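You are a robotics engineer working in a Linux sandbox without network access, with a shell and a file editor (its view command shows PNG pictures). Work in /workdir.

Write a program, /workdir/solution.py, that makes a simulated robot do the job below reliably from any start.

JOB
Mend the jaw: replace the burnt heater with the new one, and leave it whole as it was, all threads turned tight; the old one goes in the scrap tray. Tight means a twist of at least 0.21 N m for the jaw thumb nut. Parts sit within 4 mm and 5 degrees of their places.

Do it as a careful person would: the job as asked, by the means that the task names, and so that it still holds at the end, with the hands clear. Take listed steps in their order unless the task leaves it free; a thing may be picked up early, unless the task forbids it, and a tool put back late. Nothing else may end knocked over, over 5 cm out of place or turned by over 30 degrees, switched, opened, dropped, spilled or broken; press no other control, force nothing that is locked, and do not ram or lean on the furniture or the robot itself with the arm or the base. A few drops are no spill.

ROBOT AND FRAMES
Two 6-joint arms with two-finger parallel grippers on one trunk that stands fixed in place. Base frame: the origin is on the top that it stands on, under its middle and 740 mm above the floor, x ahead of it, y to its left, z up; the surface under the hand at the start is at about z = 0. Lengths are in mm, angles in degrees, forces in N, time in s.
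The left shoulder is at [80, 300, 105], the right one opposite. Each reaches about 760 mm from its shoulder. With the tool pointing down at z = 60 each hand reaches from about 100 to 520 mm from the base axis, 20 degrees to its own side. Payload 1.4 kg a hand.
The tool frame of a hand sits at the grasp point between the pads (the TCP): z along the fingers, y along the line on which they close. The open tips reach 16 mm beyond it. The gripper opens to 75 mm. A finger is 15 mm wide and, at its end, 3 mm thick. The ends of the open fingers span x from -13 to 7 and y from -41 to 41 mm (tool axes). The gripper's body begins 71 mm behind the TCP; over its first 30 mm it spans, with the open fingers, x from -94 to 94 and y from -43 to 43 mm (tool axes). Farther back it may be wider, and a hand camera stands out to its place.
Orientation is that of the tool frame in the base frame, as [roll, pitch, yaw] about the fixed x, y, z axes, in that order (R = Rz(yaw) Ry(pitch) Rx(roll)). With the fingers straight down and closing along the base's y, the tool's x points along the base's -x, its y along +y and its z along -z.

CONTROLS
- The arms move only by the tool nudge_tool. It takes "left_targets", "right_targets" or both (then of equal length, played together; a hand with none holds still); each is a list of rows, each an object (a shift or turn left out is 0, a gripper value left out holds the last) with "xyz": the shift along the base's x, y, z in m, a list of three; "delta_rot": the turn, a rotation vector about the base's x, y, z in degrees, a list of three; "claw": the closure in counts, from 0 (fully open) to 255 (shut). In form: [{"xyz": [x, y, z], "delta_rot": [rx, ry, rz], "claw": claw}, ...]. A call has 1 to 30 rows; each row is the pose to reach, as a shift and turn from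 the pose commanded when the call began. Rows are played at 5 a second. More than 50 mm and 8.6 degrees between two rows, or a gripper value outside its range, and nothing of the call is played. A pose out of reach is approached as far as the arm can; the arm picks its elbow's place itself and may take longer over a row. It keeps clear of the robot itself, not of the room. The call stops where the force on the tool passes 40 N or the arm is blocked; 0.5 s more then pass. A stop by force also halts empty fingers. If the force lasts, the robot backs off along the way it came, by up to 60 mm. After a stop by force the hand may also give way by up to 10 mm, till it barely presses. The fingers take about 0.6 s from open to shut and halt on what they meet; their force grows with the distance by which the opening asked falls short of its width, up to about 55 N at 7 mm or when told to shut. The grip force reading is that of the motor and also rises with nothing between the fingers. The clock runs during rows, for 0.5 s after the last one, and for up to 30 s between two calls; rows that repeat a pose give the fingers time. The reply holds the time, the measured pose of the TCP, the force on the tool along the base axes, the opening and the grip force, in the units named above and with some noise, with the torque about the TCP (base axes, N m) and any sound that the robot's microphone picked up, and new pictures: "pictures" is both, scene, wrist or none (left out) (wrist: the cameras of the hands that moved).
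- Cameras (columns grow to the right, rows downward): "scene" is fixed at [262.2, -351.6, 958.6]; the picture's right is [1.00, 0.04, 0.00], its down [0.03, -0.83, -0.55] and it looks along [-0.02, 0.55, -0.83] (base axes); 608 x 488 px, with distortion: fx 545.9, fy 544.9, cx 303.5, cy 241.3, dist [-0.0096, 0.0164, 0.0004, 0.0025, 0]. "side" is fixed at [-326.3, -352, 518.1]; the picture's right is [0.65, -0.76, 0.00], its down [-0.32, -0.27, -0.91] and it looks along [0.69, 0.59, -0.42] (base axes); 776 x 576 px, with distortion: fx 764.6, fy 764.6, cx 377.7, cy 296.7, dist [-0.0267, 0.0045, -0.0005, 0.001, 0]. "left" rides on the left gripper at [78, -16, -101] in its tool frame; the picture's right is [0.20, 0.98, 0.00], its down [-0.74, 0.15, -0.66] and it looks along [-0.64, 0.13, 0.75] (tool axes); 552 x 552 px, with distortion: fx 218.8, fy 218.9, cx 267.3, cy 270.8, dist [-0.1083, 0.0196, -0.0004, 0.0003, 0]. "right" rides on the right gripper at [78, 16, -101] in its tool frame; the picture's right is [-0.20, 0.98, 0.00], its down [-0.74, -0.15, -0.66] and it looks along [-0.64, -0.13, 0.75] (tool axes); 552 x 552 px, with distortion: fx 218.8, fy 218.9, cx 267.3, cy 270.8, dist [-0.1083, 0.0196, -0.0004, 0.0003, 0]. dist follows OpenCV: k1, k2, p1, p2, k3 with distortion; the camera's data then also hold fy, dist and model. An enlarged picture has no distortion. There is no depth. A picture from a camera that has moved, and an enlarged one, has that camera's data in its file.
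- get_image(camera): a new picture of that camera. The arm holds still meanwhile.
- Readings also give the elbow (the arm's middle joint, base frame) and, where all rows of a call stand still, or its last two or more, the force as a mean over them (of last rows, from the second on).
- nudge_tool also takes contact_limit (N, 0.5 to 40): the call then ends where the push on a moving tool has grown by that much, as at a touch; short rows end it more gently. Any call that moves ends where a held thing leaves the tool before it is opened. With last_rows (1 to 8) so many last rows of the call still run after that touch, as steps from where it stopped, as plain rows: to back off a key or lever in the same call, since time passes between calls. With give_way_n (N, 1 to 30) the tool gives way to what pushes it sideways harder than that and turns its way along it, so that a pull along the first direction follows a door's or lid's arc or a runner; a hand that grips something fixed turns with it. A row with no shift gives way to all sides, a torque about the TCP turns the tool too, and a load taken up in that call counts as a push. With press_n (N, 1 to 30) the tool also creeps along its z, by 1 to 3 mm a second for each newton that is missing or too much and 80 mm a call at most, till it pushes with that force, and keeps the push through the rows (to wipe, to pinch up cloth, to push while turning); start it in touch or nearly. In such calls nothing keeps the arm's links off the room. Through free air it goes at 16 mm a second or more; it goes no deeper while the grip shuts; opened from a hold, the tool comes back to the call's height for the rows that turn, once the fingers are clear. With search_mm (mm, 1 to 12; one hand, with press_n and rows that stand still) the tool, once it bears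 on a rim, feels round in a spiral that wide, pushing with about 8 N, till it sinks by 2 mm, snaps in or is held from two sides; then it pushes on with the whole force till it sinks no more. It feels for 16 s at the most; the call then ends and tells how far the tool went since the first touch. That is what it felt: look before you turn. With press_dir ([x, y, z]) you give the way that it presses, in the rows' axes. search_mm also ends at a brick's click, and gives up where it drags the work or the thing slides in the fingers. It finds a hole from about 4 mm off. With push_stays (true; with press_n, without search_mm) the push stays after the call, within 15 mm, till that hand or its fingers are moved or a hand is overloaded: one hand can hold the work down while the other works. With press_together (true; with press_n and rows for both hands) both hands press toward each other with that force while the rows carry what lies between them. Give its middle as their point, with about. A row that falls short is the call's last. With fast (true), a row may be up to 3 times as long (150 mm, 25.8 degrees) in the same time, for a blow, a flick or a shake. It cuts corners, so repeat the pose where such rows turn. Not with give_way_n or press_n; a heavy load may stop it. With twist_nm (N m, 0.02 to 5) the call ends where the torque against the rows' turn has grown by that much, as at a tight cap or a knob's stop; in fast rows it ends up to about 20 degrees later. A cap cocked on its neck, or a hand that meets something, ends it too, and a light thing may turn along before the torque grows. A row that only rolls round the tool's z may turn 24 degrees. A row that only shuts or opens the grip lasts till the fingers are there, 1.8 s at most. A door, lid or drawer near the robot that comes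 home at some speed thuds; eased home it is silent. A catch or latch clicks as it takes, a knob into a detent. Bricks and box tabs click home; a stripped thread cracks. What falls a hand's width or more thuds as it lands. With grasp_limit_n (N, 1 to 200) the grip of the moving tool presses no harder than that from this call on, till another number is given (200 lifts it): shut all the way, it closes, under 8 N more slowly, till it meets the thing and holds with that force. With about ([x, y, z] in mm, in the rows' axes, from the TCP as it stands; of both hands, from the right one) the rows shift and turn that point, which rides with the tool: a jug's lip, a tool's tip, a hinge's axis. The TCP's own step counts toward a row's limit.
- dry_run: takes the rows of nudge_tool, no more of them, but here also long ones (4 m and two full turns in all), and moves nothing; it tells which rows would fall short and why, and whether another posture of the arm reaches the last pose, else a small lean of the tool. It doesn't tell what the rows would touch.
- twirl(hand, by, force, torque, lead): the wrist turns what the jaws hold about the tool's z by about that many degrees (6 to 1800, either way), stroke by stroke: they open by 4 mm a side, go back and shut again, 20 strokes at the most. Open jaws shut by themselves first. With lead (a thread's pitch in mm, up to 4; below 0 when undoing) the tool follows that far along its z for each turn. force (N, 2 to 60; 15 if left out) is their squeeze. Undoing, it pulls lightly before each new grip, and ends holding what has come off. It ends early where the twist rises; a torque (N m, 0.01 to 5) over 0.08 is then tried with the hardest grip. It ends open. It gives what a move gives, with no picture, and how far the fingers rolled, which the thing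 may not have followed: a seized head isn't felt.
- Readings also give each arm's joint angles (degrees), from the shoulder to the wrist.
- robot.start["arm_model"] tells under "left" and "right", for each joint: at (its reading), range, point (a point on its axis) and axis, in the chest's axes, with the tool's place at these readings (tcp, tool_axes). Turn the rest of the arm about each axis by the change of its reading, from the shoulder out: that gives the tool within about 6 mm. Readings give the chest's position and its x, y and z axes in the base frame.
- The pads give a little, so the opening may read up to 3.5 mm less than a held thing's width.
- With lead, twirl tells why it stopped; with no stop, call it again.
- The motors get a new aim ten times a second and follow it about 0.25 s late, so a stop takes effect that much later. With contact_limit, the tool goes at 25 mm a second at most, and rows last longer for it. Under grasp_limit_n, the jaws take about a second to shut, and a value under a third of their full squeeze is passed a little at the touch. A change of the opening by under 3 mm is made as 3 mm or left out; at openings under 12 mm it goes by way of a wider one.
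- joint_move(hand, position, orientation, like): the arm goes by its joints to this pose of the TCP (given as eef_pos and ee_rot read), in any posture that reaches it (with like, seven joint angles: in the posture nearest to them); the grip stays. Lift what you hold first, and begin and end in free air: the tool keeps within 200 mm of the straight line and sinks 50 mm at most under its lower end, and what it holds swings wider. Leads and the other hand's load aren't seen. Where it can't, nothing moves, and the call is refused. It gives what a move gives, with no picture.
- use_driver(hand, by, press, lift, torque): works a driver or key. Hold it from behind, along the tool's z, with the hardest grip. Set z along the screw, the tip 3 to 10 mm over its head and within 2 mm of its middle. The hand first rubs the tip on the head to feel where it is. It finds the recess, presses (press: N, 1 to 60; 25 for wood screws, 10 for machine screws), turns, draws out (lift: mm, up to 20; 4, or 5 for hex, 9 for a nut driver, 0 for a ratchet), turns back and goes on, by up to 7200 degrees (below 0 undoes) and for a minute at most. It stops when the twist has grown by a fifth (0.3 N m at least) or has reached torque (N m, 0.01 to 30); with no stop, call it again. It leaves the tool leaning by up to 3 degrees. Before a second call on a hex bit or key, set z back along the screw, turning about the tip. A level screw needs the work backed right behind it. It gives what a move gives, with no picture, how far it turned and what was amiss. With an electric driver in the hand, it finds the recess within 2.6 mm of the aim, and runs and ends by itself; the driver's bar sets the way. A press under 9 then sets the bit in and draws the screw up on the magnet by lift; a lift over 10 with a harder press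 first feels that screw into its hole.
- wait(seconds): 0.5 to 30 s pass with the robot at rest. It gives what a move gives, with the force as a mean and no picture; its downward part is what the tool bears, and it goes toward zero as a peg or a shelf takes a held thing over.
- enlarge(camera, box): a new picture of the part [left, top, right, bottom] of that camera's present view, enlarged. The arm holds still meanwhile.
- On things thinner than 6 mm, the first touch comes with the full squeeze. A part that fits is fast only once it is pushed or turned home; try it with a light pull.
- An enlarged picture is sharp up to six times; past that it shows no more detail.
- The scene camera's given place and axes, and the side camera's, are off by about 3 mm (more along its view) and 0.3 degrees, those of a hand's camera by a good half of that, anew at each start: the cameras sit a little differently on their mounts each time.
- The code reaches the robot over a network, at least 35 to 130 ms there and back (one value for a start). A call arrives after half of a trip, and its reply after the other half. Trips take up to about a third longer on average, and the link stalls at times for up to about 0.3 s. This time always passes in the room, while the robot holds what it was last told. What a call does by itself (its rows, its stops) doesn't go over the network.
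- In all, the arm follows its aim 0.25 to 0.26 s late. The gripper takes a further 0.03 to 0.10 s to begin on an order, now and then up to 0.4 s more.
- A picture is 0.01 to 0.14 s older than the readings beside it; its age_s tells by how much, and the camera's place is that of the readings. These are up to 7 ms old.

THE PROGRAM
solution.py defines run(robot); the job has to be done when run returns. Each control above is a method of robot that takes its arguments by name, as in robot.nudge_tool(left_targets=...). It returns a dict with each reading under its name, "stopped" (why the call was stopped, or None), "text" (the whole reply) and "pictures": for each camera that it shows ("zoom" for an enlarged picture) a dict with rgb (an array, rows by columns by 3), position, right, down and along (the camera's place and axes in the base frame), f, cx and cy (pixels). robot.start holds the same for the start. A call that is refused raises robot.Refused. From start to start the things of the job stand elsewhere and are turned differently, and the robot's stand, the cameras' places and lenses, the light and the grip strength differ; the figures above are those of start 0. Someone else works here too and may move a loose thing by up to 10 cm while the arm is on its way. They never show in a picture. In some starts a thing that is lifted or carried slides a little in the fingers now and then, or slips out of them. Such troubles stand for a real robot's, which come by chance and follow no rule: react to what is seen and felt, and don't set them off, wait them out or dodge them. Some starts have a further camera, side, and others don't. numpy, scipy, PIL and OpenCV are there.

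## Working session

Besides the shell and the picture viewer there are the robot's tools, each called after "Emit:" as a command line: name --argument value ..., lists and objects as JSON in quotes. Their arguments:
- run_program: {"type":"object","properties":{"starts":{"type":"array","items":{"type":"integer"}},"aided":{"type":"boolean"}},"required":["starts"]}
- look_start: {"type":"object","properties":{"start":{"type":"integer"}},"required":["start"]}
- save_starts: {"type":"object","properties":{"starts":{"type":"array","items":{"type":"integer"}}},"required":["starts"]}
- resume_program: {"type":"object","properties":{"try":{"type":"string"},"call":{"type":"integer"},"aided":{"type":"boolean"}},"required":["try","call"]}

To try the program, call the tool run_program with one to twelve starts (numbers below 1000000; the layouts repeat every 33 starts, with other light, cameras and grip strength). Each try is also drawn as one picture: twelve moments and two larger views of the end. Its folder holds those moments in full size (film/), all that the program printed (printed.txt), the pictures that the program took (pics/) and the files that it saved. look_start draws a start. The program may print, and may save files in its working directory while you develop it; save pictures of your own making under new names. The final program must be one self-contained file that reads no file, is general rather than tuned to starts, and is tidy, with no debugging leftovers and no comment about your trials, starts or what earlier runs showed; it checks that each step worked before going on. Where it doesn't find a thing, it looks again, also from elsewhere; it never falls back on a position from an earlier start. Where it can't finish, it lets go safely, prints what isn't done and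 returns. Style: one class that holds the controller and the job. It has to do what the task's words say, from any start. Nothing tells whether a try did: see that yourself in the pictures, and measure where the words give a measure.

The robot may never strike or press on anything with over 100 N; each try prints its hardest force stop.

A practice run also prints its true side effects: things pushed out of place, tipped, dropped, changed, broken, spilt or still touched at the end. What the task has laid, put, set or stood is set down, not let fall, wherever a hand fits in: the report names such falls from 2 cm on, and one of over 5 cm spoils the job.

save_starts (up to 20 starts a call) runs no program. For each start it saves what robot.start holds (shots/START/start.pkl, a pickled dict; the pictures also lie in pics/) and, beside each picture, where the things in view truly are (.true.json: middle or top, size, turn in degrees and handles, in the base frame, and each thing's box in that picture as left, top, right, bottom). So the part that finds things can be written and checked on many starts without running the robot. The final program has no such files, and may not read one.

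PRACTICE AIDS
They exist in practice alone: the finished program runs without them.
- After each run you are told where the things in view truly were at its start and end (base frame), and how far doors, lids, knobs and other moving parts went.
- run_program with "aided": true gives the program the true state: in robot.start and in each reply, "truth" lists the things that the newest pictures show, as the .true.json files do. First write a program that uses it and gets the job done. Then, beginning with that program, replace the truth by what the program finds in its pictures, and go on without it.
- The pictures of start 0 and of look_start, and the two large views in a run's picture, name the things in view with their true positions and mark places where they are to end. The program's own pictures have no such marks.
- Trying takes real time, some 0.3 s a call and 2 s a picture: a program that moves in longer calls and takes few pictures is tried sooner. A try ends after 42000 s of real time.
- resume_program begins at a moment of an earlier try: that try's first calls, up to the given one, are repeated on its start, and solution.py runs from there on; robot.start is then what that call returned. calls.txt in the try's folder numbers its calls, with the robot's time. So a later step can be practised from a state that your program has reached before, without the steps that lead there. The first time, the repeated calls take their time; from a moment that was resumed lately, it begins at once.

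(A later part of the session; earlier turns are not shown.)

```bash
cd /workdir && cat dev/s_drop.py; cat dev/harness.py; cat src/3_things.py
```

```text
def script(job, checkpoint):
    DEV.rng = np.random.default_rng(zlib.crc32(str(job.robot.start['left_force']).encode()) + 1)
    k = [0]; fresh = [True]
    def drop(job):
        now, fresh[0] = fresh[0], False
        return now
    DEV.drop = drop
    def wrap(name):
        inner = getattr(job, name)
        def call(*a):
            n = k[0]; k[0] += 1
            if FIRST <= n <= LAST:
                log('==', n, name, *[getattr(x, '__name__', x) for x in a]); fresh[0] = True
                try: inner(*a)
                except RuntimeError as e:
                    print('FAILED step', n, e); DEV.countdown = None
                    if n in (0, 3): raise
                    job.open(42); job.rise(30)
                checkpoint(n + 1)
        setattr(job, name, call)
    for name in ('survey', 'persist', 'withdraw'): wrap(name)
    job.mend()
    print('all done')


# ================================================================ development harness (not in the final program)
import base64, pickle, time, traceback, zlib
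np.set_printoptions(precision=2, suppress=True, linewidth=250)
FITS = []
_fit_shape = fit_shape
def fit_shape(picture, shape, guess, slack, spread, others=NOTHING):
    fit = _fit_shape(picture, shape, guess, slack, spread, others)
    if DEV.pic[0] is not picture:
        DEV.pic = picture, cv2.imencode('.jpg', picture.rgb, [1, 93])[1], {k: v for k, v in vars(picture).items() if k not in ('rgb', 'tones')}
    if DEV.oth[0] is not others:
        DEV.oth = others, [(a.astype(np.float32), b, c) for a, b, c in others.solids]
    if DEV.tag == 'find' and FITS and FITS[-1]['jpg'] is DEV.pic[1]:
        if merit(fit) > merit(Fit(*FITS[-1]['fit'])): FITS.pop()
        else: return fit
    FITS.append(dict(jpg=DEV.pic[1], p=DEV.pic[2], shape=(shape.edges.astype(np.float32), shape.solids), guess=guess, slack=slack, spread=spread, others=DEV.oth[1], fit=tuple(fit), tag=DEV.tag))
    DEV.last = f'[fit {len(FITS)-1} sup {fit.support:.2f} len {fit.length:.0f} d {gap(guess, fit.pose)}]'
    return fit
_convincing = convincing
def convincing(picture, kind, fit, others, share):
    points = apply(fit.pose, kind.shape.edges[::4, :3])
    shows = inside(picture, project(picture, points)) & ~hidden_by(others, points, picture.pose[:3, 3])
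    v = _convincing(picture, kind, fit, others, share)
    DEV.last += f' like {likeness(picture, kind.patches, fit.pose, others):.2f} shows {shows.mean():.2f}'
    if share > 0.3: log('     cand', v, f'fit {len(FITS)-1} sup {fit.support:.2f} len {fit.length:.0f} like {likeness(picture, kind.patches, fit.pose, others):.2f} shows {shows.mean():.2f}', DEV.job.tell(fit.pose, kind))
    return v
_scan = scan
def scan(picture, kind, *a, **k):
    t = time.time()
    for score, place in _scan(picture, kind, *a, **k):
        log(f'    scan {score:.2f}', DEV.job.tell(place @ kind.ways[0], kind), f'fit# {len(FITS)} {time.time()-t:.1f}s'); yield score, place
DEV = SimpleNamespace(pic=(None,), oth=(None,), tag='', last='', calls=CALLS0, lines=[], pics=0, countdown=None, drop=lambda job: False, truth=None, rng=np.random.default_rng(0))
def log(*a):
    DEV.lines.append(' '.join(str(x) for x in a))
class Proxy:
    def __init__(s, robot): s._r = robot; s.start = robot.start; s.Refused = robot.Refused
    def __getattr__(s, name):
        def call(**k):
            if name == 'nudge_tool' and DEV.countdown is not None:
                key = DEV.job.hand + '_targets'; rows = k[key]
                if DEV.countdown < len(rows):
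                    rows = rows[:DEV.countdown + 2]; rows[DEV.countdown]['claw'] = round(255 * (1 - (DEV.job.opening() + 12) / 75)); DEV.countdown = None
                    s._r.nudge_tool(**{key: rows}); s._r.wait(seconds=1); DEV.calls += 2
                    k = {key: [{'claw': 255}]}
                else: DEV.countdown -= len(rows)
            r = getattr(s._r, name)(**k); DEV.calls += 1; DEV.pics += name in ('enlarge', 'get_image')
            if name == 'get_image':
                log('   picture', k['camera'], DEV.calls)
                if r.get('truth') and 'jaw' in DEV.job.places:
                    things = r['truth']['things'] if isinstance(r['truth'], dict) else r['truth']
                    try: log('    TRUTH', *[f"{t['name'][-9:]} {apply(inv(DEV.job.places['jaw']), t['centre']).round()} y{wrap(t['yaw'] - bearing(DEV.job.places['jaw'][:, 0])):.0f} t{t['tilt']};" for t in things if 'centre' in t and t['name'] != 'leaflet'])
                    except Exception: log('    TRUTH', str(things)[:600])
            return r
        return call
class Dev(JawMender):
    def J(s, T):
        U = inv(s.places['jaw']) @ T if 'jaw' in s.places else T
        return U
    def tell(s, T, kind):
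        U = s.J(T); return f"J{apply(U, middle_of(kind.shape)).round()} yaw {bearing(U[:,0]):.0f} slant {slant(U[:3,2]):.0f}"
    def follow(s, waypoints, mm=30, **o):
        if s.held and mm == 8 and norm(gap(s.tool(), waypoints[-1])[[0, 1, 5]]) > 50 and DEV.drop(s):
            w = [s.tool(), *waypoints]; n = sum(len(between(s.arm, *ends, mm, 7.5)) for ends in zip(w, w[1:]))
            DEV.countdown = int(DEV.rng.integers(0, n - 1)); log('INJECT', s.held, DEV.countdown, 'of', n)
        if mm in (8, 30) and len(waypoints) > 2: log('    way z', np.array([T[2, 3] for T in waypoints]).round().astype(int))
        return super().follow(waypoints, mm, **o)
    def where(s):
        U = s.J(s.tool()); r = s.readings; h = s.hand
        return f"#{DEV.calls} t{r['clock']} J{U[:3,3]} z{U[:2,2]*57.3} yaw {bearing(U[:,1])-90:.1f} F{r[h+'_force']} Tz {r[h+'_torque'][2]} w{s.opening()} g{r[h+'_grasp_force']}"
    def send(s, steps, claw=None, **o):
        try: return super().send(steps, claw, **o)
        finally:
            note = [l for l in s.readings['text'].split('\n') if not l.startswith(('left_', 'right_', 'chest', 'clock')) and 'joints allow' not in l]
            log('   ', len(steps), 'rows', steps[-1], '' if claw is None else f'claw {claw}', o or '', '->', s.where(), *[n[:200] for n in note])
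    def sightings(s, *a):
        DEV.tag = 'find'
        for x in super().sightings(*a):
            log(f'     rank {x[0]:.2f}'); yield x
    def take_fix(s, *a, **k):
        before = s.tool(); DEV.tag = 'fix'; DEV.last = ''; ok = super().take_fix(*a, **k)
        log('  fix', ok, DEV.last, 'change', gap(before, s.tool())); return ok
    def measure(s, name, *a, **k):
        DEV.tag = name; DEV.last = ''; ok = super().measure(name, *a, **k)
        log('  measure', name, ok, DEV.last, 'J', gap(np.eye(4), s.J(s.place_of(name))), f'in hand {s.in_hand[:3,3]}' if s.held == name else ''); return ok
def traced(name):
    def method(s, *a, **k):
        t0 = time.time(); log(' >', name, *[x for x in a if isinstance(x, (str, int, float))]); DEV.last = ''; DEV.tag = name
        out = getattr(JawMender, name)(s, *a, **k)
        if name == 'calibrate_eye': log(' <', name, DEV.last, gap(np.eye(4), s.eye))
        if name == 'find' and out: log(' < found', s.tell(s.places[a[0]], a[1]))
        if name == 'find_leaflet': print('leaflet foot', s.J(s.places['leaflet'])[1, 3])
        if name == 'best_of': log(' < goal', s.tell(out, KINDS[s.held]))
        if name == 'choose_grasp': log(' < grasp', gap(np.eye(4), out), 'lean', slant(-out[:3, 2]), f'{time.time()-t0:.1f}s')
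        if name == 'lower': log(' < short', round(out, 2))
        return out
    method.__name__ = name; setattr(Dev, name, method)
for _n in TRACED: hasattr(JawMender, _n) and traced(_n)
_print = print
def print(*a):
    log("PRINT", *a); _print(*a)
def run(robot):
    job = Dev(Proxy(robot)) if STATE is None else Dev.__new__(Dev)
    if STATE is not None:
        vars(job).update(pickle.loads(zlib.decompress(base64.b64decode(STATE)))); job.robot = Proxy(robot); job.mishaps = InterruptedError, robot.Refused; job.readings = job.robot.wait(seconds=0.5); job.reading = reading_of(job.readings, job.hand)
    DEV.job = job
    def checkpoint(k):
        state = {a: b for a, b in vars(job).items() if a not in ('robot', 'readings', 'mishaps') and not callable(b)}
        state['lenses'] = {c: SimpleNamespace(**{a: b for a, b in vars(l).items() if a not in ('rgb', 'tones')}) for c, l in job.lenses.items()}
        pickle.dump((DEV.calls, state), open(f'ckpt_{k}.pkl', 'wb')); open('trace.txt', 'w').write('\n'.join(DEV.lines))
    t0 = time.time()
    try:
        script(job, checkpoint)
    except BaseException:
        log(traceback.format_exc()); print(traceback.format_exc()[-400:])
    finally:
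        open('trace.txt', 'w').write('\n'.join(DEV.lines)); pickle.dump(FITS, open('fits.pkl', 'wb'))
        print('calls', DEV.calls, 'pics', DEV.pics, 'clock', job.readings['clock'], 'real', round(time.time() - t0))
# ------------------------------------------------------------------------------------------------ the things

PAD = np.array([0.0, 0.0, 9.0])  # the place between the finger tips that takes hold of a thing, in the tool's axes
STUDS = {'first nut': (45, 20), 'second nut': (-45, -20)}
GROOVE_Z, BAR_Z, NUT_Z, STUD_TOP = 49.3, 50, 64, 73
PITCH = 1.25


def finger(side):
    levels = ((13.7, -4.7, 0, 2.5), (-1.7, -18.6, 0, 5.3), (-14.8, -30.2, 0.9, 7.8), (-52.3, -64.2, 3.2, 23.9),
              (-72, -70, 4, 25))
    sections = [np.array([(x, side * y, z) for x, y in rectangle((back, 6.6), (inner, outer))])
                for z, back, inner, outer in levels]
    return union(*map(taper, sections, sections[1:], (1, 1, 1, 0)))


FINGERS = {side: finger(side) for side in (-1, 1)}
WRIST = union(box((-94, 14), (-55, 55), (-100, -68), weight=0), box((-110, 5), (-45, 45), (-220, -100), weight=0))
CAMERA = box((60, 105), (-35, 35), (-135, -88), weight=0)


def hand_shape(opening):
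    """The fingers and the wrist, in the tool's axes."""
    return union(WRIST, *(placed(shape, pose((0, side * opening / 2, 0))) for side, shape in FINGERS.items()))


def hand_pose(point, yaw, lean=0):
    """The hand with its pads at this point, facing that way, its fingers pointing down or leaning ahead."""
    return pose(point, yaw * UP) @ pose(turn=(0, 180 - lean, 0)) @ pose(-PAD)


def centred(T):
    """A part's pose in the tool's axes, once the flat pads have drawn it to their middle and squared it up."""
    y, z = np.array([0, math.copysign(1, T[1, 1]), 0]), T[:3, 2] * (1, 0, 1)
    return framed(T[:3, 3] * (1, 0, 1), [np.cross(y, z) / norm(z), y, z / norm(z)])


def lattice(xs, ys, z):
    return np.stack(np.meshgrid(xs, ys, float(z), indexing='ij'), axis=-1).reshape(-1, 3)


def spots(colour, xs, ys, z):
    return colour, lattice(xs, ys, z)


def ring(colour, outline, z):
    return colour, np.c_[outline, np.full(len(outline), z)]


def ground(outline):
    return [ring('table', outline, 0)]


# A kind of thing has its shape, patches of colour that tell it from others, a border round it where the table
# shows, and the ways in which it may lie on the table. One that may lean on others has feet, and tilts to be tried.
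# Where less than the share faint of its outline is seen, it is not there.
Kind = namedtuple('Kind', 'shape patches border ways feet tilts faint',
                  defaults=[(pose(), pose(turn=180 * UP)), np.zeros((1, 3)), [(0, 0, 0)], 0.44])

JAW = Kind(
    union(box((-99.9, 99.9), (-44.9, 44.9), (0, 6.9), rims=(0.3, 1)),
          *(mark(circle((x, y), 7.5), 9.25) for x in (-89, 89) for y in (-34, 34)),
          mark(rectangle((-30.2, 30.2), (-45, -35.5)), 8),
          box((-74.9, 74.9), (-30, 30), (16, 38.2), rims=(1, 0)),
          box((-74.9, 74.9), (-34.1, -30), (17, 38.7), weight=0.4),
          *(edges_of(box(xs, (-30, 30), (38.2, 49.3), rims=(0.2, 1))) for xs in ((-74.9, -15.1), (15.1, 74.9))),
          *(box(xs, ys, (38.2, 49.3), weight=0) for xs in ((-74.9, -15.1), (15.1, 74.9))
            for ys in ((-30, -6.7), (6.7, 30))), box((-74.9, -57.5), (-30, 30), (38.2, 49.3), weight=0),
          *(box(xs, (-7, 7), (38.2, 42.7), weight=0) for xs in ((-58, -15.1), (15.1, 74.9))),
          *(rod(stud, 3.85, 2, (49.3, STUD_TOP), rims=(0.3, 0.5)) for stud in STUDS.values())),
    [spots('blue', (-90, 90), (-18, 0, 18), 7), spots('blue', (-65, -45, 45, 65), (-40, 40), 7)],
    ground(rounded((114, 59), 45)))

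BAR = Kind(
    union(box((-70, 70), (-29, 29), (0, 14)), box((-17.5, 17.5), (-6.2, 6.2), (14, 29), weight=0.3),
          *(mark(circle(stud, 4.6), 14, weight=0.5) for stud in STUDS.values())),
    [spots('pale', (-60, -30, 0, 30, 60), (-20, 0, 20), 14)], ground(rounded((84, 44), 25)), [pose()],
    lattice(np.linspace(-68, 68, 18), np.linspace(-27, 27, 8), 0),
    lattice(sorted(range(-36, 37, 12), key=abs), sorted(range(-48, 49, 12), key=abs), 0), 0.5)

NUT_SHAPE = union(rod((0, 0), 13.7, 2, (19, 29.5)), rod((0, 0), 7.75, 2, (0, 19)),
                  mark(circle((0, 0), 4.25), 29.5), mark(circle((0, 0), 4.25), 0, facing=-UP))
ON_SIDE, ON_RIM = 72.6, 92  # the tilts of a nut that lies with its neck on the table, and off it
NUT = Kind(NUT_SHAPE, [ring('brass', circle((0, 0), 8, 10), 25)], ground(circle((0, 0), 30, 12)),
           [pose(), grounded(NUT_SHAPE, (0, 180, 0)),
            *(pose(turn=yaw * UP) @ grounded(NUT_SHAPE, (0, tilt, 0))
              for tilt in (ON_SIDE, ON_RIM) for yaw in range(0, 360, 24))], faint=0.38)

HEATER = union(rod((0, 0), 6.05, 0, (-56.3, 76.6)), rod((0, 0), 9.4, 0, (76.6, 96.7)), rod((0, 0), 2.2, 0, (96.7, 106)))
LYING = (ground(rounded((100, 20), 15) + (25, 0)), [pose(turn=yaw * UP) @ pose((-20, 0, 7)) for yaw in (0, 180)],
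         lattice(range(-76, 77, 4), (0,), 0), lattice((0,), sorted(range(-36, 37, 6), key=abs), 0), 0.33)
OLD_HEATER = Kind(HEATER, [spots('dark', range(-50, 75, 10), (0,), 0), spots('drab', (83, 92), (-4, 4), 2)], *LYING)
NEW_HEATER = Kind(HEATER, [spots('pale', range(-50, 75, 20), (0,), 3), spots('pale', (83, 92), (-4, 4), 5)], *LYING)

REST = Kind(
    union(box((-73.7, 73.7), (-27.3, 27.3), (0, 5), rims=(0.3, 1)),
          mark(circle((63.5, -18), 7.06), 7.3), mark(circle((-63.5, 18), 7.06), 7.3),
          mark(rectangle((-34.4, 35), (-25, -13.65)), 5.9),
          *(box(xs, ys, (5, 27.2), weight=0.3) for xs in ((-48.7, -39.1), (49.75, 59))
            for ys in ((-11.3, -4.65), (9.65, 16.3))),
          *(box(xs, (-5, 10), (5, 18.5), weight=0) for xs in ((-48.7, -39.1), (49.75, 59)))),
    [spots('blue', range(-45, 70, 18), (21,), 5), spots('blue', (-67, -55, -43, 45), (-20,), 5),
     spots('pale', (-28, -10, 10, 28), (-19,), 6)], ground(rounded((90, 42), 35)))
ON_REST = pose((-8, 1.5, 25))

TRAY = Kind(
    union(edges_of(prism(rounded((105, 55), 12), 2, (0, 35), creases=False)),
          box((-100, 100), (-50, 50), (0.5, 4), weight=0),
          *(box((-98, 98), ys, (0.5, 34.5), weight=0) for ys in ((-54, -50), (50, 54))),
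          *(box(xs, (-48, 48), (0.5, 34.5), weight=0) for xs in ((-104, -100), (100, 104)))),
    [spots('red', range(-99, 100, 33), (-49, 0, 49), z) for z in (4, 32)], [], faint=0.52)

# the room that is kept clear of behind the leaflet's foot
LEAFLET = Kind(prism(np.array([(0, 0), (300, 0), (300, 265), (95, 265)], float), 0, (-400, 400), weight=0), [], [])

# the feet of the robot's own trunk and arms, and with them its slanting mast
ROBOT = Kind(union(rod((0, 0), 52, 2, (0, 90), weight=0),
                   *(rod((60, y), 55, 2, (0, 140), weight=0) for y in (-300, 300))), [], [])
ROBOT_BODY = union(ROBOT.shape, placed(rod((0, 0), 35, 2, (0, 500), weight=0), pose(75 * UP, (0, -19, 0))))

KINDS = {'jaw': JAW, 'bar': BAR, 'first nut': NUT, 'second nut': NUT, 'burnt heater': OLD_HEATER,
         'new heater': NEW_HEATER, 'rest': REST, 'tray': TRAY, 'leaflet': LEAFLET, 'robot': ROBOT}

CLOSED_JAW = Kind(
    union(JAW.shape, placed(BAR.shape, pose(BAR_Z * UP)), placed(HEATER, pose(GROOVE_Z * UP)),
          *(placed(NUT.shape, pose((*stud, NUT_Z))) for stud in STUDS.values())),
    JAW.patches + [spots('pale', (-60, -20, 20, 60), (-12, 12), NUT_Z)]
    + [ring('brass', circle(stud, 8, 5), NUT_Z + 29) for stud in STUDS.values()], JAW.border)
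FULL_REST = REST._replace(shape=union(REST.shape, placed(HEATER, ON_REST)))
```

```bash
cd /workdir && ls runs/044_start74 && cat runs/044_start74/printed.txt | head -50 && grep -n "== 3" runs/044_start74/trace.txt
```

```text
calls.txt
ckpt_1.pkl
ckpt_2.pkl
ckpt_3.pkl
film
film.png
fits.pkl
pics
printed.txt
solution.py
trace.txt
leaflet foot 159.99999999999997
the first nut slipped from the fingers
the second nut slipped from the fingers
the bar slipped from the fingers
the bar is not where it was
the bar slipped from the fingers
the arm was stopped on its way
the bar slipped from the fingers
the bar slipped from the fingers
the arm was stopped on its way
the bar slipped from the fingers
the arm was stopped on its way
the arm was stopped on its way
FAILED step 3 too many mishaps with the bar
The jaw is not mended: too many mishaps with the bar.
Not done: take off (bar)
Not done: scrap (burnt heater)
Not done: lay in (new heater)
Not done: close (bar)
Not done: screw on (first nut)
Not done: screw on (second nut)
all done
calls 502 pics 147 clock 702.5 real 940
367:== 3 persist take_off bar
```

```bash
cd /workdir && sed -n 367,760p runs/044_start74/trace.txt | grep -v "scan \|cand \|rank " | cut -c1-260 | head -230
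```

```text
== 3 persist take_off bar
 > park bar
 > pick bar
 > choose_grasp bar
 < grasp [   0.    -0.    31.5 -180.     0.     0. ] lean 0.0 6.5s
    1 rows [0. 0. 0. 0. 0. 0.] claw 34  -> #326 t429.6 J[-49.14 -51.88 159.07] z[ 0.02 -0.2 ] yaw -229.0 F[0.2, 0.1, -0.7] Tz 0.0 w34.6 g0.0
 > travel
    way z [159 159 159 159 159 159 122]
    13 rows [  2.3  -72.8  -35.65  -2.37   1.53  48.96]   -> #327 t432.9 J[ -0.7    0.08 122.54] z[-0.11 -0.19] yaw -180.6 F[0.4, -0.3, 0.4] Tz -0.01 w34.6 g0.0
  fix True [fit 89 sup 0.78 len 794 d [ 0.38 -0.83  0.86  0.02 -0.05  0.07]] change [-0.38  0.8  -0.82 -0.02  0.04 -0.08]
  measure bar True [fit 90 sup 0.76 len 351 d [-0.15 -0.07  0.27 -0.08  0.08  0.05]] like 1.00 shows 0.91 J [ 0.16 -0.05 50.27  0.   -0.11  0.05] 
    2 rows [  0.02  -1.3  -21.87  -0.31  -0.01   0.73]   -> #332 t437.2 J[ 0.47 -0.99 99.05] z[ 0.11 -0.12] yaw -180.1 F[-0.8, 0.7, -0.1] Tz -0.02 w34.6 g0.1
    1 rows [ 0.92 -0.39  0.72 -0.09 -0.08  0.13]   -> #333 t438.0 J[-0.37  0.15 99.94] z[ 0.   -0.02] yaw -180.0 F[-1.7, 0.1, -0.6] Tz -0.01 w34.6 g0.1
  fix True [fit 91 sup 0.76 len 660 d [-0.29 -0.09 -0.18 -0.02  0.13  0.02]] change [ 0.28 -0.08 -0.02 -0.06 -0.05  0.07]
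  measure bar True [fit 92 sup 0.78 len 357 d [-0.12  0.09 -0.11  0.   -0.07  0.05]] like 1.00 shows 0.82 J [ 0.18 -0.2  50.16  0.05 -0.06  0.09] 
    1 rows [-0.86 -0.03 -6.35 -0.03  0.05  0.01]   -> #338 t441.9 J[-0.14 -0.85 94.22] z[ 0.01 -0.04] yaw -179.9 F[0.2, 0.2, 0.5] Tz -0.02 w34.6 g0.0
 > lower 0
    7 rows [  0.37  -0.66 -12.54  -0.11  -0.03   0.  ]  {'contact_limit': 6} -> #339 t443.9 J[ 0.32  0.31 82.79] z[-0.01  0.05] yaw -179.8 F[0.5, 0.8, 0.7] Tz -0.02 w34.6 g0.1
 < short 1.14
    1 rows [0. 0. 0. 0. 0. 0.] claw 0 {'grasp_limit_n': 50} -> #340 t445.6 J[ 0.51  0.18 81.38] z[0.09 0.05] yaw -179.6 F[-1.3, 0.9, 0.0] Tz -0.07 w13.7 g52.0
    3 rows [-0.18  0.02 15.98 -0.    0.01  0.  ]   -> #341 t446.8 J[ 0.67  0.7  94.25] z[ 0.18 -0.14] yaw -179.6 F[-0.6, -0.4, -4.0] Tz -0.03 w13.7 g51.8
 > best_of
 < goal J[  -0. -140.   11.] yaw -90 slant 0
 > set_down 20
 > travel
INJECT bar 3 of 22
    way z [114 114 114 114  96  96  96 114 114 114]
    22 rows [ -1.79  -0.66  17.36   2.91  -3.06 -90.29]   -> #344 t451.7 J[  0.34   0.55 115.98] z[0.13 0.22] yaw -190.6 F[-0.1, -0.2, 0.1] Tz 0.03 w0.8 g0.0
PRINT the bar slipped from the fingers
 > recover bar
    1 rows [0. 0. 0. 0. 0. 0.] claw 34  -> #345 t452.7 J[  0.2    0.55 116.28] z[0.13 0.22] yaw -190.6 F[0.3, -0.6, -0.4] Tz -0.01 w33.8 g0.1
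    5 rows [-0.23  0.14 25.01  0.   -0.01 -0.  ]   -> #346 t454.3 J[  0.39   0.41 140.74] z[0.05 0.33] yaw -190.6 F[0.0, 0.2, 0.2] Tz -0.01 w33.8 g0.2
 > seek bar
  measure bar True [fit 93 sup 0.51 len 380 d [-4.13 -2.89 -2.8   0.18 -0.18 -0.18]] like 0.86 shows 0.68 J [ 4.97 -0.85 47.2  -0.    0.26 -0.18] 
 > park bar
 > pick bar
 > choose_grasp bar
 < grasp [   0.    -0.    31.5 -180.     0.     0. ] lean 0.0 5.2s
    1 rows [0. 0. 0. 0. 0. 0.] claw 34  -> #349 t461.5 J[  0.18   0.62 140.72] z[0.07 0.43] yaw -190.6 F[-1.2, -0.4, 0.1] Tz 0.01 w33.8 g0.0
 > travel
    way z [141 141 119]
    4 rows [ -4.27  -2.48 -21.52   0.1    0.43  10.44]   -> #350 t463.0 J[  6.35  -1.14 119.53] z[-0.01 -0.44] yaw -180.8 F[1.6, 0.3, 0.8] Tz 0.01 w33.8 g0.0
  fix True [fit 94 sup 0.62 len 510 d [ 0.08  0.06  0.56  0.25 -0.37 -0.09]] change [ 0.2   0.06 -0.25 -0.07  0.14  0.05]
  measure bar False [fit 95 sup 0.43 len 329 d [ 0.98 -0.9  -4.39  0.03 -0.03  0.02]] like 0.92 shows 0.68 J [ 4.97 -0.85 47.2  -0.    0.26 -0.18] 
PRINT the bar is not where it was
 > recover bar
    1 rows [0. 0. 0. 0. 0. 0.] claw 34  -> #355 t466.8 J[  6.23  -1.11 119.28] z[ 0.25 -0.49] yaw -180.8 F[0.4, 0.2, 0.0] Tz -0.02 w33.8 g0.1
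    5 rows [-0.02 -0.11 25.01  0.   -0.01 -0.  ]   -> #356 t468.4 J[  5.12   0.66 143.68] z[-0.05  0.  ] yaw -180.6 F[-1.4, 0.3, -0.7] Tz -0.01 w33.8 g0.2
 > seek bar
  measure bar False [fit 96 sup 0.47 len 368 d [ 1.06 -0.95 -1.4   0.33 -0.35 -0.07]] like 0.92 shows 0.68 J [ 4.97 -0.85 47.2  -0.    0.26 -0.18] 
 > find bar 320
 > travel
    way z [159 159 159 159 159 159 159]
    12 rows [-11.93  17.54  13.33   2.22  -1.9  -59.71]   -> #359 t473.0 J[  0.07 -21.46 158.06] z[-0.1  -0.17] yaw -239.7 F[-0.7, -0.6, 0.7] Tz 0.02 w33.8 g0.0
  fix True [fit 97 sup 0.75 len 628 d [-0.27 -0.27 -0.37 -0.14 -0.04 -0.08]] change [ 0.18 -0.32  0.37  0.15 -0.03  0.07]
   picture left 363
    TRUTH ew heater [248. -20.  26.] y90 t90; clamp bar [-3. 13. 68.] y-22 t7; thumb nut [-69. -96.  15.] y-111 t180; thumb nut [ 85. -88.  15.] y-116 t0; nt heater [27. -6. 50.] y90 t90; crap tray [-269.  -18.   18.] y2 t0;
 < found J[-4. 19. 64.] yaw -22 slant 7
 > park bar
 > pick bar
 > choose_grasp bar
 < grasp [   1.56   -0.     31.36 -179.32    0.     15.69] lean 10.000000000000012 5.0s
    1 rows [0. 0. 0. 0. 0. 0.] claw 34  -> #366 t486.5 J[  0.24 -21.17 158.33] z[-0.22 -0.25] yaw -239.6 F[0.3, 0.2, 0.1] Tz 0.04 w33.8 g0.0
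 > travel
    way z [158 158 158 158 158 125]
    11 rows [ 33.67 -31.65 -33.16   4.97  -5.4   37.57]   -> #367 t489.4 J[ -0.75  23.52 125.77] z[-8.79 -2.82] yaw -202.6 F[0.6, -0.3, -0.3] Tz -0.01 w33.8 g0.1
  fix True [fit 99 sup 0.75 len 555 d [ 1.08  0.84  1.54 -0.35 -0.28  0.23]] change [-0.81 -1.26 -1.53  0.28  0.21 -0.22]
  measure bar True [fit 100 sup 0.78 len 369 d [-0.13 -0.37 -0.23  0.79  0.07  0.02]] like 1.00 shows 0.94 J [ -3.93  17.56  53.67  -7.22  -1.14 -21.75] 
    2 rows [  1.24   2.23 -21.56   0.61  -0.31   0.86]   -> #372 t493.6 J[ -1.66  24.07 104.56] z[-9.31 -3.37] yaw -202.1 F[0.1, -0.5, 0.3] Tz 0.0 w33.8 g0.0
    1 rows [-0.86  0.73 -1.86  0.18 -0.06  0.12]   -> #373 t494.4 J[ -1.74  23.28 101.52] z[-9.74 -3.64] yaw -201.9 F[1.0, -0.2, 0.0] Tz 0.0 w33.8 g0.1
    1 rows [-0.36  0.13  1.24 -0.3   0.06 -0.04]   -> #374 t495.1 J[ -2.53  23.16 101.99] z[-9.46 -3.56] yaw -201.7 F[-0.2, -0.2, 0.5] Tz -0.02 w33.8 g0.1
  fix True [fit 101 sup 0.70 len 540 d [ 0.1  -0.07 -0.53 -0.12  0.21 -0.01]] change [-0.33  0.01  0.5   0.01 -0.19  0.02]
  measure bar True [fit 102 sup 0.73 len 376 d [-0.15  0.29  0.37  0.22 -0.11  0.09]] like 1.00 shows 0.88 J [ -4.03  17.25  54.04  -7.34  -0.94 -21.65] 
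    1 rows [-0.95  0.22 -5.4   0.16  0.04 -0.13]   -> #379 t499.1 J[-1.25 21.81 97.81] z[-9.56 -3.55] yaw -201.8 F[0.6, 0.2, 0.0] Tz 0.0 w33.8 g0.0
 > lower 0
    7 rows [  0.1    1.55 -12.6    0.11  -0.1   -0.04]  {'contact_limit': 6} -> #380 t501.1 J[-1.06 20.55 84.88] z[-9.74 -3.49] yaw -201.8 F[0.9, -0.1, 0.4] Tz 0.02 w33.8 g0.1
 < short -0.33
    1 rows [0. 0. 0. 0. 0. 0.] claw 0 {'grasp_limit_n': 50} -> #381 t502.6 J[-1.88 20.55 84.46] z[-9.73 -3.5 ] yaw -201.7 F[-3.6, -0.1, 0.2] Tz -0.06 w13.7 g49.9
    3 rows [ 0.59 -1.75 15.86 -0.    0.01  0.  ]   -> #382 t503.8 J[-0.16 20.8  89.95] z[-9.15 -4.69] yaw -201.7 F[-4.8, 2.1, -25.8] Tz -0.01 w13.7 g50.6
 > best_of
 < goal J[  -0. -140.   11.] yaw -90 slant 0
 > set_down 20
 > travel
    way z [115 115 115 112  99 114 114 114]
    17 rows [-15.44  13.92  24.93   2.21  -2.98 -68.48]   -> #383 t505.6 J[ -1.46  21.56 126.18] z[-10.11  -2.46] yaw -206.9 F[1.4, -1.3, 0.8] Tz 0.03 w0.0 g19.8 stopped in row 6 (left hand): the held thing left the tool; the commanded pose is now the measured
PRINT the bar slipped from the fingers
 > recover bar
    1 rows [0. 0. 0. 0. 0. 0.] claw 34  -> #384 t506.8 J[ -1.53  21.49 125.88] z[-10.1   -2.46] yaw -206.9 F[-0.3, 0.5, 0.1] Tz -0.02 w34.0 g0.0
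    5 rows [ 0.71 -2.82 24.81 -0.01  0.01  0.  ]   -> #385 t508.4 J[ -0.4   24.2  151.37] z[-10.16  -2.3 ] yaw -207.1 F[-0.7, -0.5, -0.1] Tz -0.03 w34.0 g0.0
 > seek bar
 > find bar 520
 > travel
    way z [159 159 159 159 159 159]
    10 rows [-27.69  35.94   9.47 -11.39   3.41  37.31]   -> #386 t511.1 J[ -4.41 -19.26 157.32] z[ 0.21 -0.34] yaw -169.8 F[0.5, 0.2, -0.4] Tz -0.03 w34.0 g0.0
  fix True [fit 103 sup 0.60 len 649 d [-0.3   0.37 -0.68  0.13  0.16  0.12]] change [ 0.16  0.21  0.55 -0.2  -0.04 -0.09]
   picture left 390
    TRUTH ew heater [248. -20.  26.] y90 t90; clamp bar [-3. 10. 69.] y-18 t7; thumb nut [-69. -96.  15.] y-111 t180; thumb nut [ 85. -88.  15.] y-116 t0; nt heater [27. -6. 50.] y90 t90; crap tray [-269.  -18.   18.] y2 t0;
 < found J[-4. 16. 64.] yaw -18 slant 6
 > park bar
 > pick bar
 > choose_grasp bar
 < grasp [   1.56   -0.     31.36 -179.32    0.     15.69] lean 10.000000000000012 3.8s
    1 rows [0. 0. 0. 0. 0. 0.] claw 34  -> #393 t529.5 J[ -4.73 -19.21 158.15] z[ 0.21 -0.09] yaw -169.9 F[0.9, 0.2, -0.4] Tz 0.01 w34.0 g0.0
 > travel
    way z [158 158 158 158 158 125]
    11 rows [ 25.53 -33.43 -35.06  10.29  -3.13 -28.67]   -> #394 t532.4 J[  0.04  20.8  124.13] z[-8.79 -2.52] yaw -198.2 F[1.6, -1.0, 1.1] Tz 0.01 w34.0 g0.2
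  fix True [fit 105 sup 0.76 len 561 d [ 0.19 -0.64  0.63 -0.23 -0.16 -0.19]] change [ 0.06  0.29 -0.66  0.17  0.12  0.18]
  measure bar True [fit 106 sup 0.78 len 368 d [-0.21  0.18  0.59  0.91  0.43 -0.02]] like 1.00 shows 0.94 J [ -3.81  14.75  54.19  -6.9   -0.94 -18.54] 
    2 rows [  0.6    1.21 -20.41   1.31   0.19  -0.67]   -> #399 t536.5 J[ -0.66  19.38 104.76] z[-9.57 -3.64] yaw -198.5 F[1.5, 0.5, 0.9] Tz -0.03 w34.0 g0.1
    1 rows [ 1.1   0.21 -1.51  0.07  0.   -0.15]   -> #400 t537.3 J[ -1.5   20.22 103.65] z[-9.67 -3.61] yaw -198.5 F[0.0, 0.0, 0.3] Tz 0.04 w34.0 g0.0
  fix True [fit 107 sup 0.72 len 534 d [-0.22 -0.37 -1.15 -0.21  0.11 -0.1 ]] change [-0.02  0.15  0.86  0.11 -0.09  0.09]
  measure bar True [fit 108 sup 0.74 len 378 d [-0.14  0.07  0.46  0.59  0.1   0.1 ]] like 1.00 shows 0.89 J [ -3.76  14.6   54.65  -7.44  -0.68 -18.42] 
    1 rows [-0.39  0.28 -6.92  0.5   0.3  -0.13]   -> #405 t541.2 J[-1.49 19.66 97.3 ] z[-9.91 -4.46] yaw -198.8 F[-0.2, 0.1, 0.5] Tz 0.01 w34.0 g0.1
 > lower 0
    6 rows [ -0.54   1.42 -11.42  -0.2   -0.29   0.23]  {'contact_limit': 6} -> #406 t543.0 J[-1.57 19.11 86.12] z[-10.09  -4.07] yaw -198.9 F[1.1, -0.3, 0.3] Tz -0.02 w34.0 g0.0
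 < short 0.33
    1 rows [0. 0. 0. 0. 0. 0.] claw 0 {'grasp_limit_n': 50} -> #407 t544.4 J[-3.01 18.35 85.44] z[-10.21  -4.15] yaw -198.8 F[0.7, -0.5, 0.8] Tz 0.01 w13.7 g50.3
    3 rows [ 0.75 -1.8  15.87 -0.01  0.01 -0.  ]   -> #408 t545.6 J[-1.57 19.14 89.4 ] z[-9.61 -5.4 ] yaw -198.8 F[-6.8, 3.2, -30.5] Tz 0.03 w13.7 g50.6
 > best_of
 < goal J[-150. -165.   11.] yaw -90 slant 0
 > set_down 20
 > travel
    way z [116 116 116 101  99 114 114 114]
    17 rows [-15.3   11.66  25.59   2.31  -3.17 -71.38]   -> #409 t546.9 J[-1.35 19.38 91.  ] z[-9.38 -5.4 ] yaw -198.6 F[2.7, 0.5, 3.0] Tz 0.01 w13.7 g50.3 stops so far: 1, the hardest at 43 N stopped in row 2 (left hand): the force on the tool passed its lim
PRINT the arm was stopped on its way
 > recover bar
    2 rows [ 0.64 -1.51 11.87 -0.    0.01 -0.  ]   -> #410 t547.9 J[-0.63 19.38 93.7 ] z[-9.08 -6.31] yaw -198.7 F[-5.7, 4.9, -23.0] Tz -0.02 w13.7 g51.1 stops so far: 1, the hardest at 43 N
  measure bar True [fit 109 sup 0.74 len 330 d [ 1.99  0.87 -2.68  2.11 -4.4  -1.22]] like 0.92 shows 0.76 J [ -2.84  15.11  60.4   -8.67   2.76 -19.22] in hand [ 3.21 -0.36 34.  ]
 > park bar
 > best_of
 < goal J[  -0. -140.   11.] yaw -90 slant 0
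 > set_down 20
 > travel
    way z [122 122 122 107 104 114 114 114]
    17 rows [-14.89  12.6   20.8    2.27  -3.16 -71.37]   -> #413 t551.4 J[ -1.25  21.62 128.88] z[-9.59 -5.06] yaw -199.7 F[0.0, -0.4, -0.4] Tz 0.04 w0.0 g20.2 stops so far: 1, the hardest at 43 N stopped in row 5 (left hand): the held thing left the tool; th
PRINT the bar slipped from the fingers
 > recover bar
    1 rows [0. 0. 0. 0. 0. 0.] claw 34  -> #414 t552.4 J[ -1.32  21.83 128.68] z[-9.59 -5.06] yaw -199.7 F[0.9, -0.7, 0.5] Tz 0.02 w34.0 g0.1 stops so far: 1, the hardest at 43 N
    5 rows [ 1.3  -3.17 24.75 -0.06 -0.11 -0.02]   -> #415 t554.0 J[ -0.95  25.16 153.67] z[-9.67 -4.9 ] yaw -200.0 F[-0.5, 0.7, -0.9] Tz 0.0 w34.0 g0.1 stops so far: 1, the hardest at 43 N
 > seek bar
 > find bar 520
 > travel
    way z [159 159 159 159 159 159]
    10 rows [-28.7   36.18   7.41 -11.74   1.23  30.24]   -> #416 t556.7 J[ -2.82 -20.79 157.64] z[ 0.15 -0.29] yaw -169.8 F[1.5, -0.5, 0.1] Tz -0.01 w34.0 g0.1 stops so far: 1, the hardest at 43 N
  fix True [fit 110 sup 0.59 len 643 d [0.23 1.34 0.16 0.24 0.06 0.27]] change [-0.25 -0.48 -0.36 -0.29  0.02 -0.24]
   picture left 420
    TRUTH ew heater [248. -20.  26.] y90 t90; clamp bar [-2.  8. 69.] y-15 t7; thumb nut [-69. -96.  15.] y-111 t180; thumb nut [ 85. -88.  15.] y-116 t0; nt heater [26. -6. 50.] y90 t90; crap tray [-269.  -18.   18.] y2 t0;
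 < found J[-4. 13. 65.] yaw -15 slant 6
 > park bar
 > pick bar
 > choose_grasp bar
 < grasp [   1.56   -0.     31.36 -179.32    0.     15.69] lean 10.000000000000012 6.0s
    1 rows [0. 0. 0. 0. 0. 0.] claw 34  -> #423 t575.1 J[ -2.23 -20.85 157.27] z[ 0.36 -0.1 ] yaw -170.0 F[1.0, -0.4, -0.3] Tz -0.02 w34.0 g0.2 stops so far: 1, the hardest at 43 N
 > travel
    way z [157 157 157 157 125]
    9 rows [ 26.78 -31.45 -33.78  10.72  -2.75 -25.56]   -> #424 t577.7 J[ -1.6   21.   126.92] z[-8.96 -3.45] yaw -195.1 F[0.7, -0.4, 0.8] Tz -0.02 w34.0 g0.0 stops so far: 1, the hardest at 43 N
    1 rows [-1.61  0.63 -1.86  0.44 -0.16 -0.52]   -> #425 t578.5 J[ -0.4   18.84 123.89] z[-9.4  -3.72] yaw -195.8 F[2.0, -0.2, 0.6] Tz -0.03 w34.0 g0.1 stops so far: 1, the hardest at 43 N
  fix True [fit 112 sup 0.74 len 555 d [-0.22 -1.02  0.4  -0.21  0.02 -0.27]] change [ 0.04  0.67 -0.52  0.18 -0.03  0.25]
  measure bar True [fit 113 sup 0.79 len 370 d [-0.14  0.    0.6   0.92  0.21 -0.03]] like 1.00 shows 0.94 J [ -3.38  12.23  54.68  -7.1   -0.65 -15.48] 
    2 rows [ -0.28   0.51 -19.76   0.69   0.15  -0.03]   -> #430 t582.6 J[  0.13  17.89 104.83] z[-9.85 -4.14] yaw -195.8 F[0.6, -0.5, 0.8] Tz -0.04 w34.0 g0.1 stops so far: 1, the hardest at 43 N
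    1 rows [ 0.82  1.01 -1.16  0.16  0.07  0.19]   -> #431 t583.6 J[ -0.92  17.53 103.16] z[-10.18  -4.25] yaw -195.7 F[-0.8, 1.3, -1.1] Tz -0.02 w34.0 g0.1 stops so far: 1, the hardest at 43 N
  fix True [fit 114 sup 0.78 len 476 d [-0.04 -0.28 -0.62 -0.12  0.04  0.02]] change [ 0.2   0.31  0.61  0.11 -0.11 -0.04]
  measure bar True [fit 115 sup 0.75 len 377 d [-0.1   0.23  0.08  0.38  0.12  0.05]] like 1.00 shows 0.89 J [ -3.47  12.    54.76  -7.48  -0.52 -15.41] 
    1 rows [-0.28  0.25 -6.04  0.11  0.48  0.26]   -> #436 t587.5 J[-1.64 16.72 98.26] z[-10.25  -4.4 ] yaw -195.5 F[0.5, 0.0, 0.3] Tz 0.01 w34.0 g0.0 stops so far: 1, the hardest at 43 N
 > lower 0
    7 rows [ -0.61   0.78 -12.43   0.08   0.33   0.04]  {'contact_limit': 6} -> #437 t589.5 J[-2.42 15.82 86.19] z[-9.89 -5.06] yaw -195.2 F[0.7, 0.1, -0.1] Tz 0.02 w34.0 g0.0 stops so far: 1, the hardest at 43 N
 < short 0.29
    1 rows [0. 0. 0. 0. 0. 0.] claw 0 {'grasp_limit_n': 50} -> #438 t590.9 J[-2.29 15.4  85.93] z[-9.91 -5.14] yaw -195.3 F[-2.3, 0.7, -1.0] Tz -0.03 w13.7 g47.1 stops so far: 1, the hardest at 43 N
    3 rows [ 0.9  -1.84 15.85 -0.01  0.01 -0.  ]   -> #439 t592.1 J[-0.93 16.13 89.81] z[-9.28 -6.41] yaw -195.5 F[-8.0, 2.9, -29.7] Tz 0.02 w13.8 g47.1 stops so far: 1, the hardest at 43 N
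 > best_of
 < goal J[  -0. -140.   11.] yaw -90 slant 0
 > set_down 20
 > travel
    way z [116 116 116 116 100 100 114 114 114]
    20 rows [-12.78   9.9   25.18   2.38  -3.21 -74.7 ]   -> #440 t593.9 J[ -1.35  18.99 127.51] z[-10.15  -4.5 ] yaw -197.6 F[1.9, -0.5, 0.4] Tz 0.01 w0.0 g12.6 stops so far: 1, the hardest at 43 N stopped in row 5 (left hand): the held thing left the tool; t
PRINT the bar slipped from the fingers
 > recover bar
    1 rows [0. 0. 0. 0. 0. 0.] claw 34  -> #441 t594.9 J[ -1.28  18.91 127.3 ] z[-10.05  -4.55] yaw -197.5 F[0.1, -0.2, -0.3] Tz -0.03 w34.0 g0.0 stops so far: 1, the hardest at 43 N
    5 rows [ 1.3  -2.86 24.76 -0.01  0.    0.  ]   -> #442 t596.5 J[ -0.76  22.38 152.3 ] z[-10.23  -4.35] yaw -197.8 F[-0.9, -0.6, -0.1] Tz 0.0 w34.0 g0.0 stops so far: 1, the hardest at 43 N
 > seek bar
 > find bar 520
 > travel
    way z [159 159 159 159 159 159 159 159 159 159 159 159 159]
    24 rows [ -29.61   31.07    6.53    0.79    8.02 -111.6 ]   -> #443 t602.1 J[ -3.52 -20.29 158.85] z[-0.33 -0.12] yaw 50.8 F[-0.7, -0.5, -1.1] Tz 0.02 w34.0 g0.0 stops so far: 1, the hardest at 43 N
  fix True [fit 116 sup 0.65 len 818 d [ 0.08  1.67 -0.01 -0.19  0.    0.13]] change [-0.01 -1.67  0.17 -0.    0.01 -0.15]
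   picture left 447
    TRUTH ew heater [248. -20.  26.] y90 t90; clamp bar [-3.  8. 69.] y-16 t7; thumb nut [-69. -96.  15.] y-111 t180; thumb nut [ 85. -88.  15.] y-116 t0; nt heater [26. -6. 50.] y90 t90; crap tray [-269.  -18.   18.] y2 t0;
 < found J[-4. 13. 65.] yaw 164 slant 7
 > park bar
 > pick bar
 > choose_grasp bar
 < grasp [   1.56   -0.     31.36 -179.32    0.     15.69] lean 10.000000000000012 6.5s
    1 rows [0. 0. 0. 0. 0. 0.] claw 34  -> #450 t620.5 J[ -2.4  -18.91 159.28] z[-0.4  -0.06] yaw 50.6 F[-0.3, -1.1, -0.1] Tz 0.01 w34.0 g0.1 stops so far: 1, the hardest at 43 N
 > travel
    way z [159 159 159 159 159 159 159 159 159 159 159 159 126]
    25 rows [ 28.12 -28.04 -33.36  -1.32  -7.2  112.93]   -> #451 t626.4 J[  0.09  19.43 124.55] z[-9.42 -4.18] yaw -196.6 F[1.5, 0.1, 1.0] Tz 0.0 w34.0 g0.1 stops so far: 1, the hardest at 43 N
  fix True [fit 118 sup 0.76 len 548 d [ 0.66 -0.16  0.88  0.07 -0.04  0.08]] change [-0.65  0.42 -0.86 -0.12  0.06 -0.06]
  measure bar True [fit 119 sup 0.79 len 370 d [-0.1  -0.2  -0.27  0.65 -0.19  0.11]] like 1.00 shows 0.94 J [ -3.55  12.24  54.45  -7.4   -0.68 -15.73] 
    2 rows [  0.75   1.34 -20.3    0.7   -0.2    0.78]   -> #456 t630.6 J[ -0.56  18.38 104.11] z[-9.66 -4.39] yaw -196.2 F[1.4, -0.5, 0.0] Tz -0.01 w34.0 g0.1 stops so far: 1, the hardest at 43 N
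  fix True [fit 120 sup 0.78 len 478 d [-0.22 -0.73 -0.69 -0.16  0.12 -0.12]] change [-0.    0.56  0.61  0.18 -0.04  0.03]
  measure bar True [fit 121 sup 0.74 len 378 d [-0.12 -0.01  0.23  0.25 -0.01  0.04]] like 1.00 shows 0.89 J [ -3.46  12.16  54.68  -7.6   -0.52 -15.68] 
    1 rows [-0.07  0.62 -6.95  0.36 -0.05  0.35]   -> #461 t634.5 J[-0.95 17.22 98.65] z[-10.16  -4.8 ] yaw -195.5 F[0.9, 0.4, 0.7] Tz -0.03 w34.0 g0.0 stops so far: 1, the hardest at 43 N
 > lower 0
    7 rows [ -0.3    1.47 -12.84  -0.04   0.06  -0.3 ]  {'contact_limit': 6} -> #462 t636.6 J[-2.36 15.87 85.93] z[-10.13  -4.86] yaw -195.2 F[1.3, -0.2, 0.4] Tz 0.0 w34.0 g0.1 stops so far: 1, the hardest at 43 N
 < short 0.13
    1 rows [0. 0. 0. 0. 0. 0.] claw 0 {'grasp_limit_n': 50} -> #463 t638.0 J[-2.57 15.94 86.03] z[-10.11  -4.71] yaw -195.5 F[1.9, 0.4, 3.0] Tz 0.03 w13.7 g51.8 stops so far: 1, the hardest at 43 N
    3 rows [ 0.84 -1.76 15.86 -0.01  0.01  0.  ]   -> #464 t639.1 J[-1.27 16.47 92.65] z[-9.52 -5.75] yaw -195.8 F[-5.8, 1.3, -22.6] Tz -0.01 w13.7 g51.5 stops so far: 1, the hardest at 43 N
 > best_of
 < goal J[  -0. -140.   11.] yaw -90 slant 0
 > set_down 20
 > travel
    way z [117 117 117 117 100 100 114 114 114]
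    19 rows [-13.24   9.9   22.27   2.38  -3.13 -74.39]   -> #465 t640.5 J[-1.12 17.21 93.64] z[-9.07 -5.98] yaw -195.8 F[2.2, 0.5, 1.0] Tz -0.01 w13.7 g51.3 stops so far: 2, the hardest at 45 N stopped in row 3 (left hand): the force on the tool passed its li
PRINT the arm was stopped on its way
 > recover bar
    2 rows [ 0.72 -1.51 11.87 -0.01  0.01 -0.  ]   -> #466 t641.5 J[-0.36 17.56 97.78] z[-8.69 -6.68] yaw -196.0 F[-5.0, 3.0, -24.0] Tz -0.15 w13.7 g52.0 stops so far: 2, the hardest at 45 N
  measure bar True [fit 122 sup 0.78 len 330 d [ 1.93  1.37 -4.03  3.01 -5.57 -1.42]] like 0.92 shows 0.76 J [ -2.83  12.9   62.57  -8.43   4.14 -16.67] in hand [ 2.98 -0.39 35.66]
 > park bar
 > best_of
 < goal J[  -0. -140.   11.] yaw -90 slant 0
 > set_down 20
 > travel
    way z [125 125 125 123 106 106 114 114 114]
    20 rows [-13.36  11.23  16.91   2.33  -3.12 -74.15]   -> #469 t645.1 J[ -0.4   18.14 129.67] z[-8.81 -6.03] yaw -196.1 F[-0.7, 0.3, -0.9] Tz 0.02 w0.0 g21.5 stops so far: 2, the hardest at 45 N stopped in row 4 (left hand): the held thing left the tool; th
PRINT the bar slipped from the fingers
 > recover bar
    1 rows [0. 0. 0. 0. 0. 0.] claw 34  -> #470 t646.1 J[ -0.44  18.36 129.95] z[-8.81 -6.03] yaw -196.1 F[-0.3, -0.3, -0.3] Tz 0.02 w34.0 g0.0 stops so far: 2, the hardest at 45 N
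    5 rows [ 1.61 -3.18 24.98 -0.56 -1.24 -0.2 ]   -> #471 t647.7 J[  0.21  22.21 154.25] z[-9.25 -4.95] yaw -196.4 F[-1.8, 1.5, -0.5] Tz 0.0 w34.0 g0.0 stops so far: 2, the hardest at 45 N
 > seek bar
 > find bar 520
```

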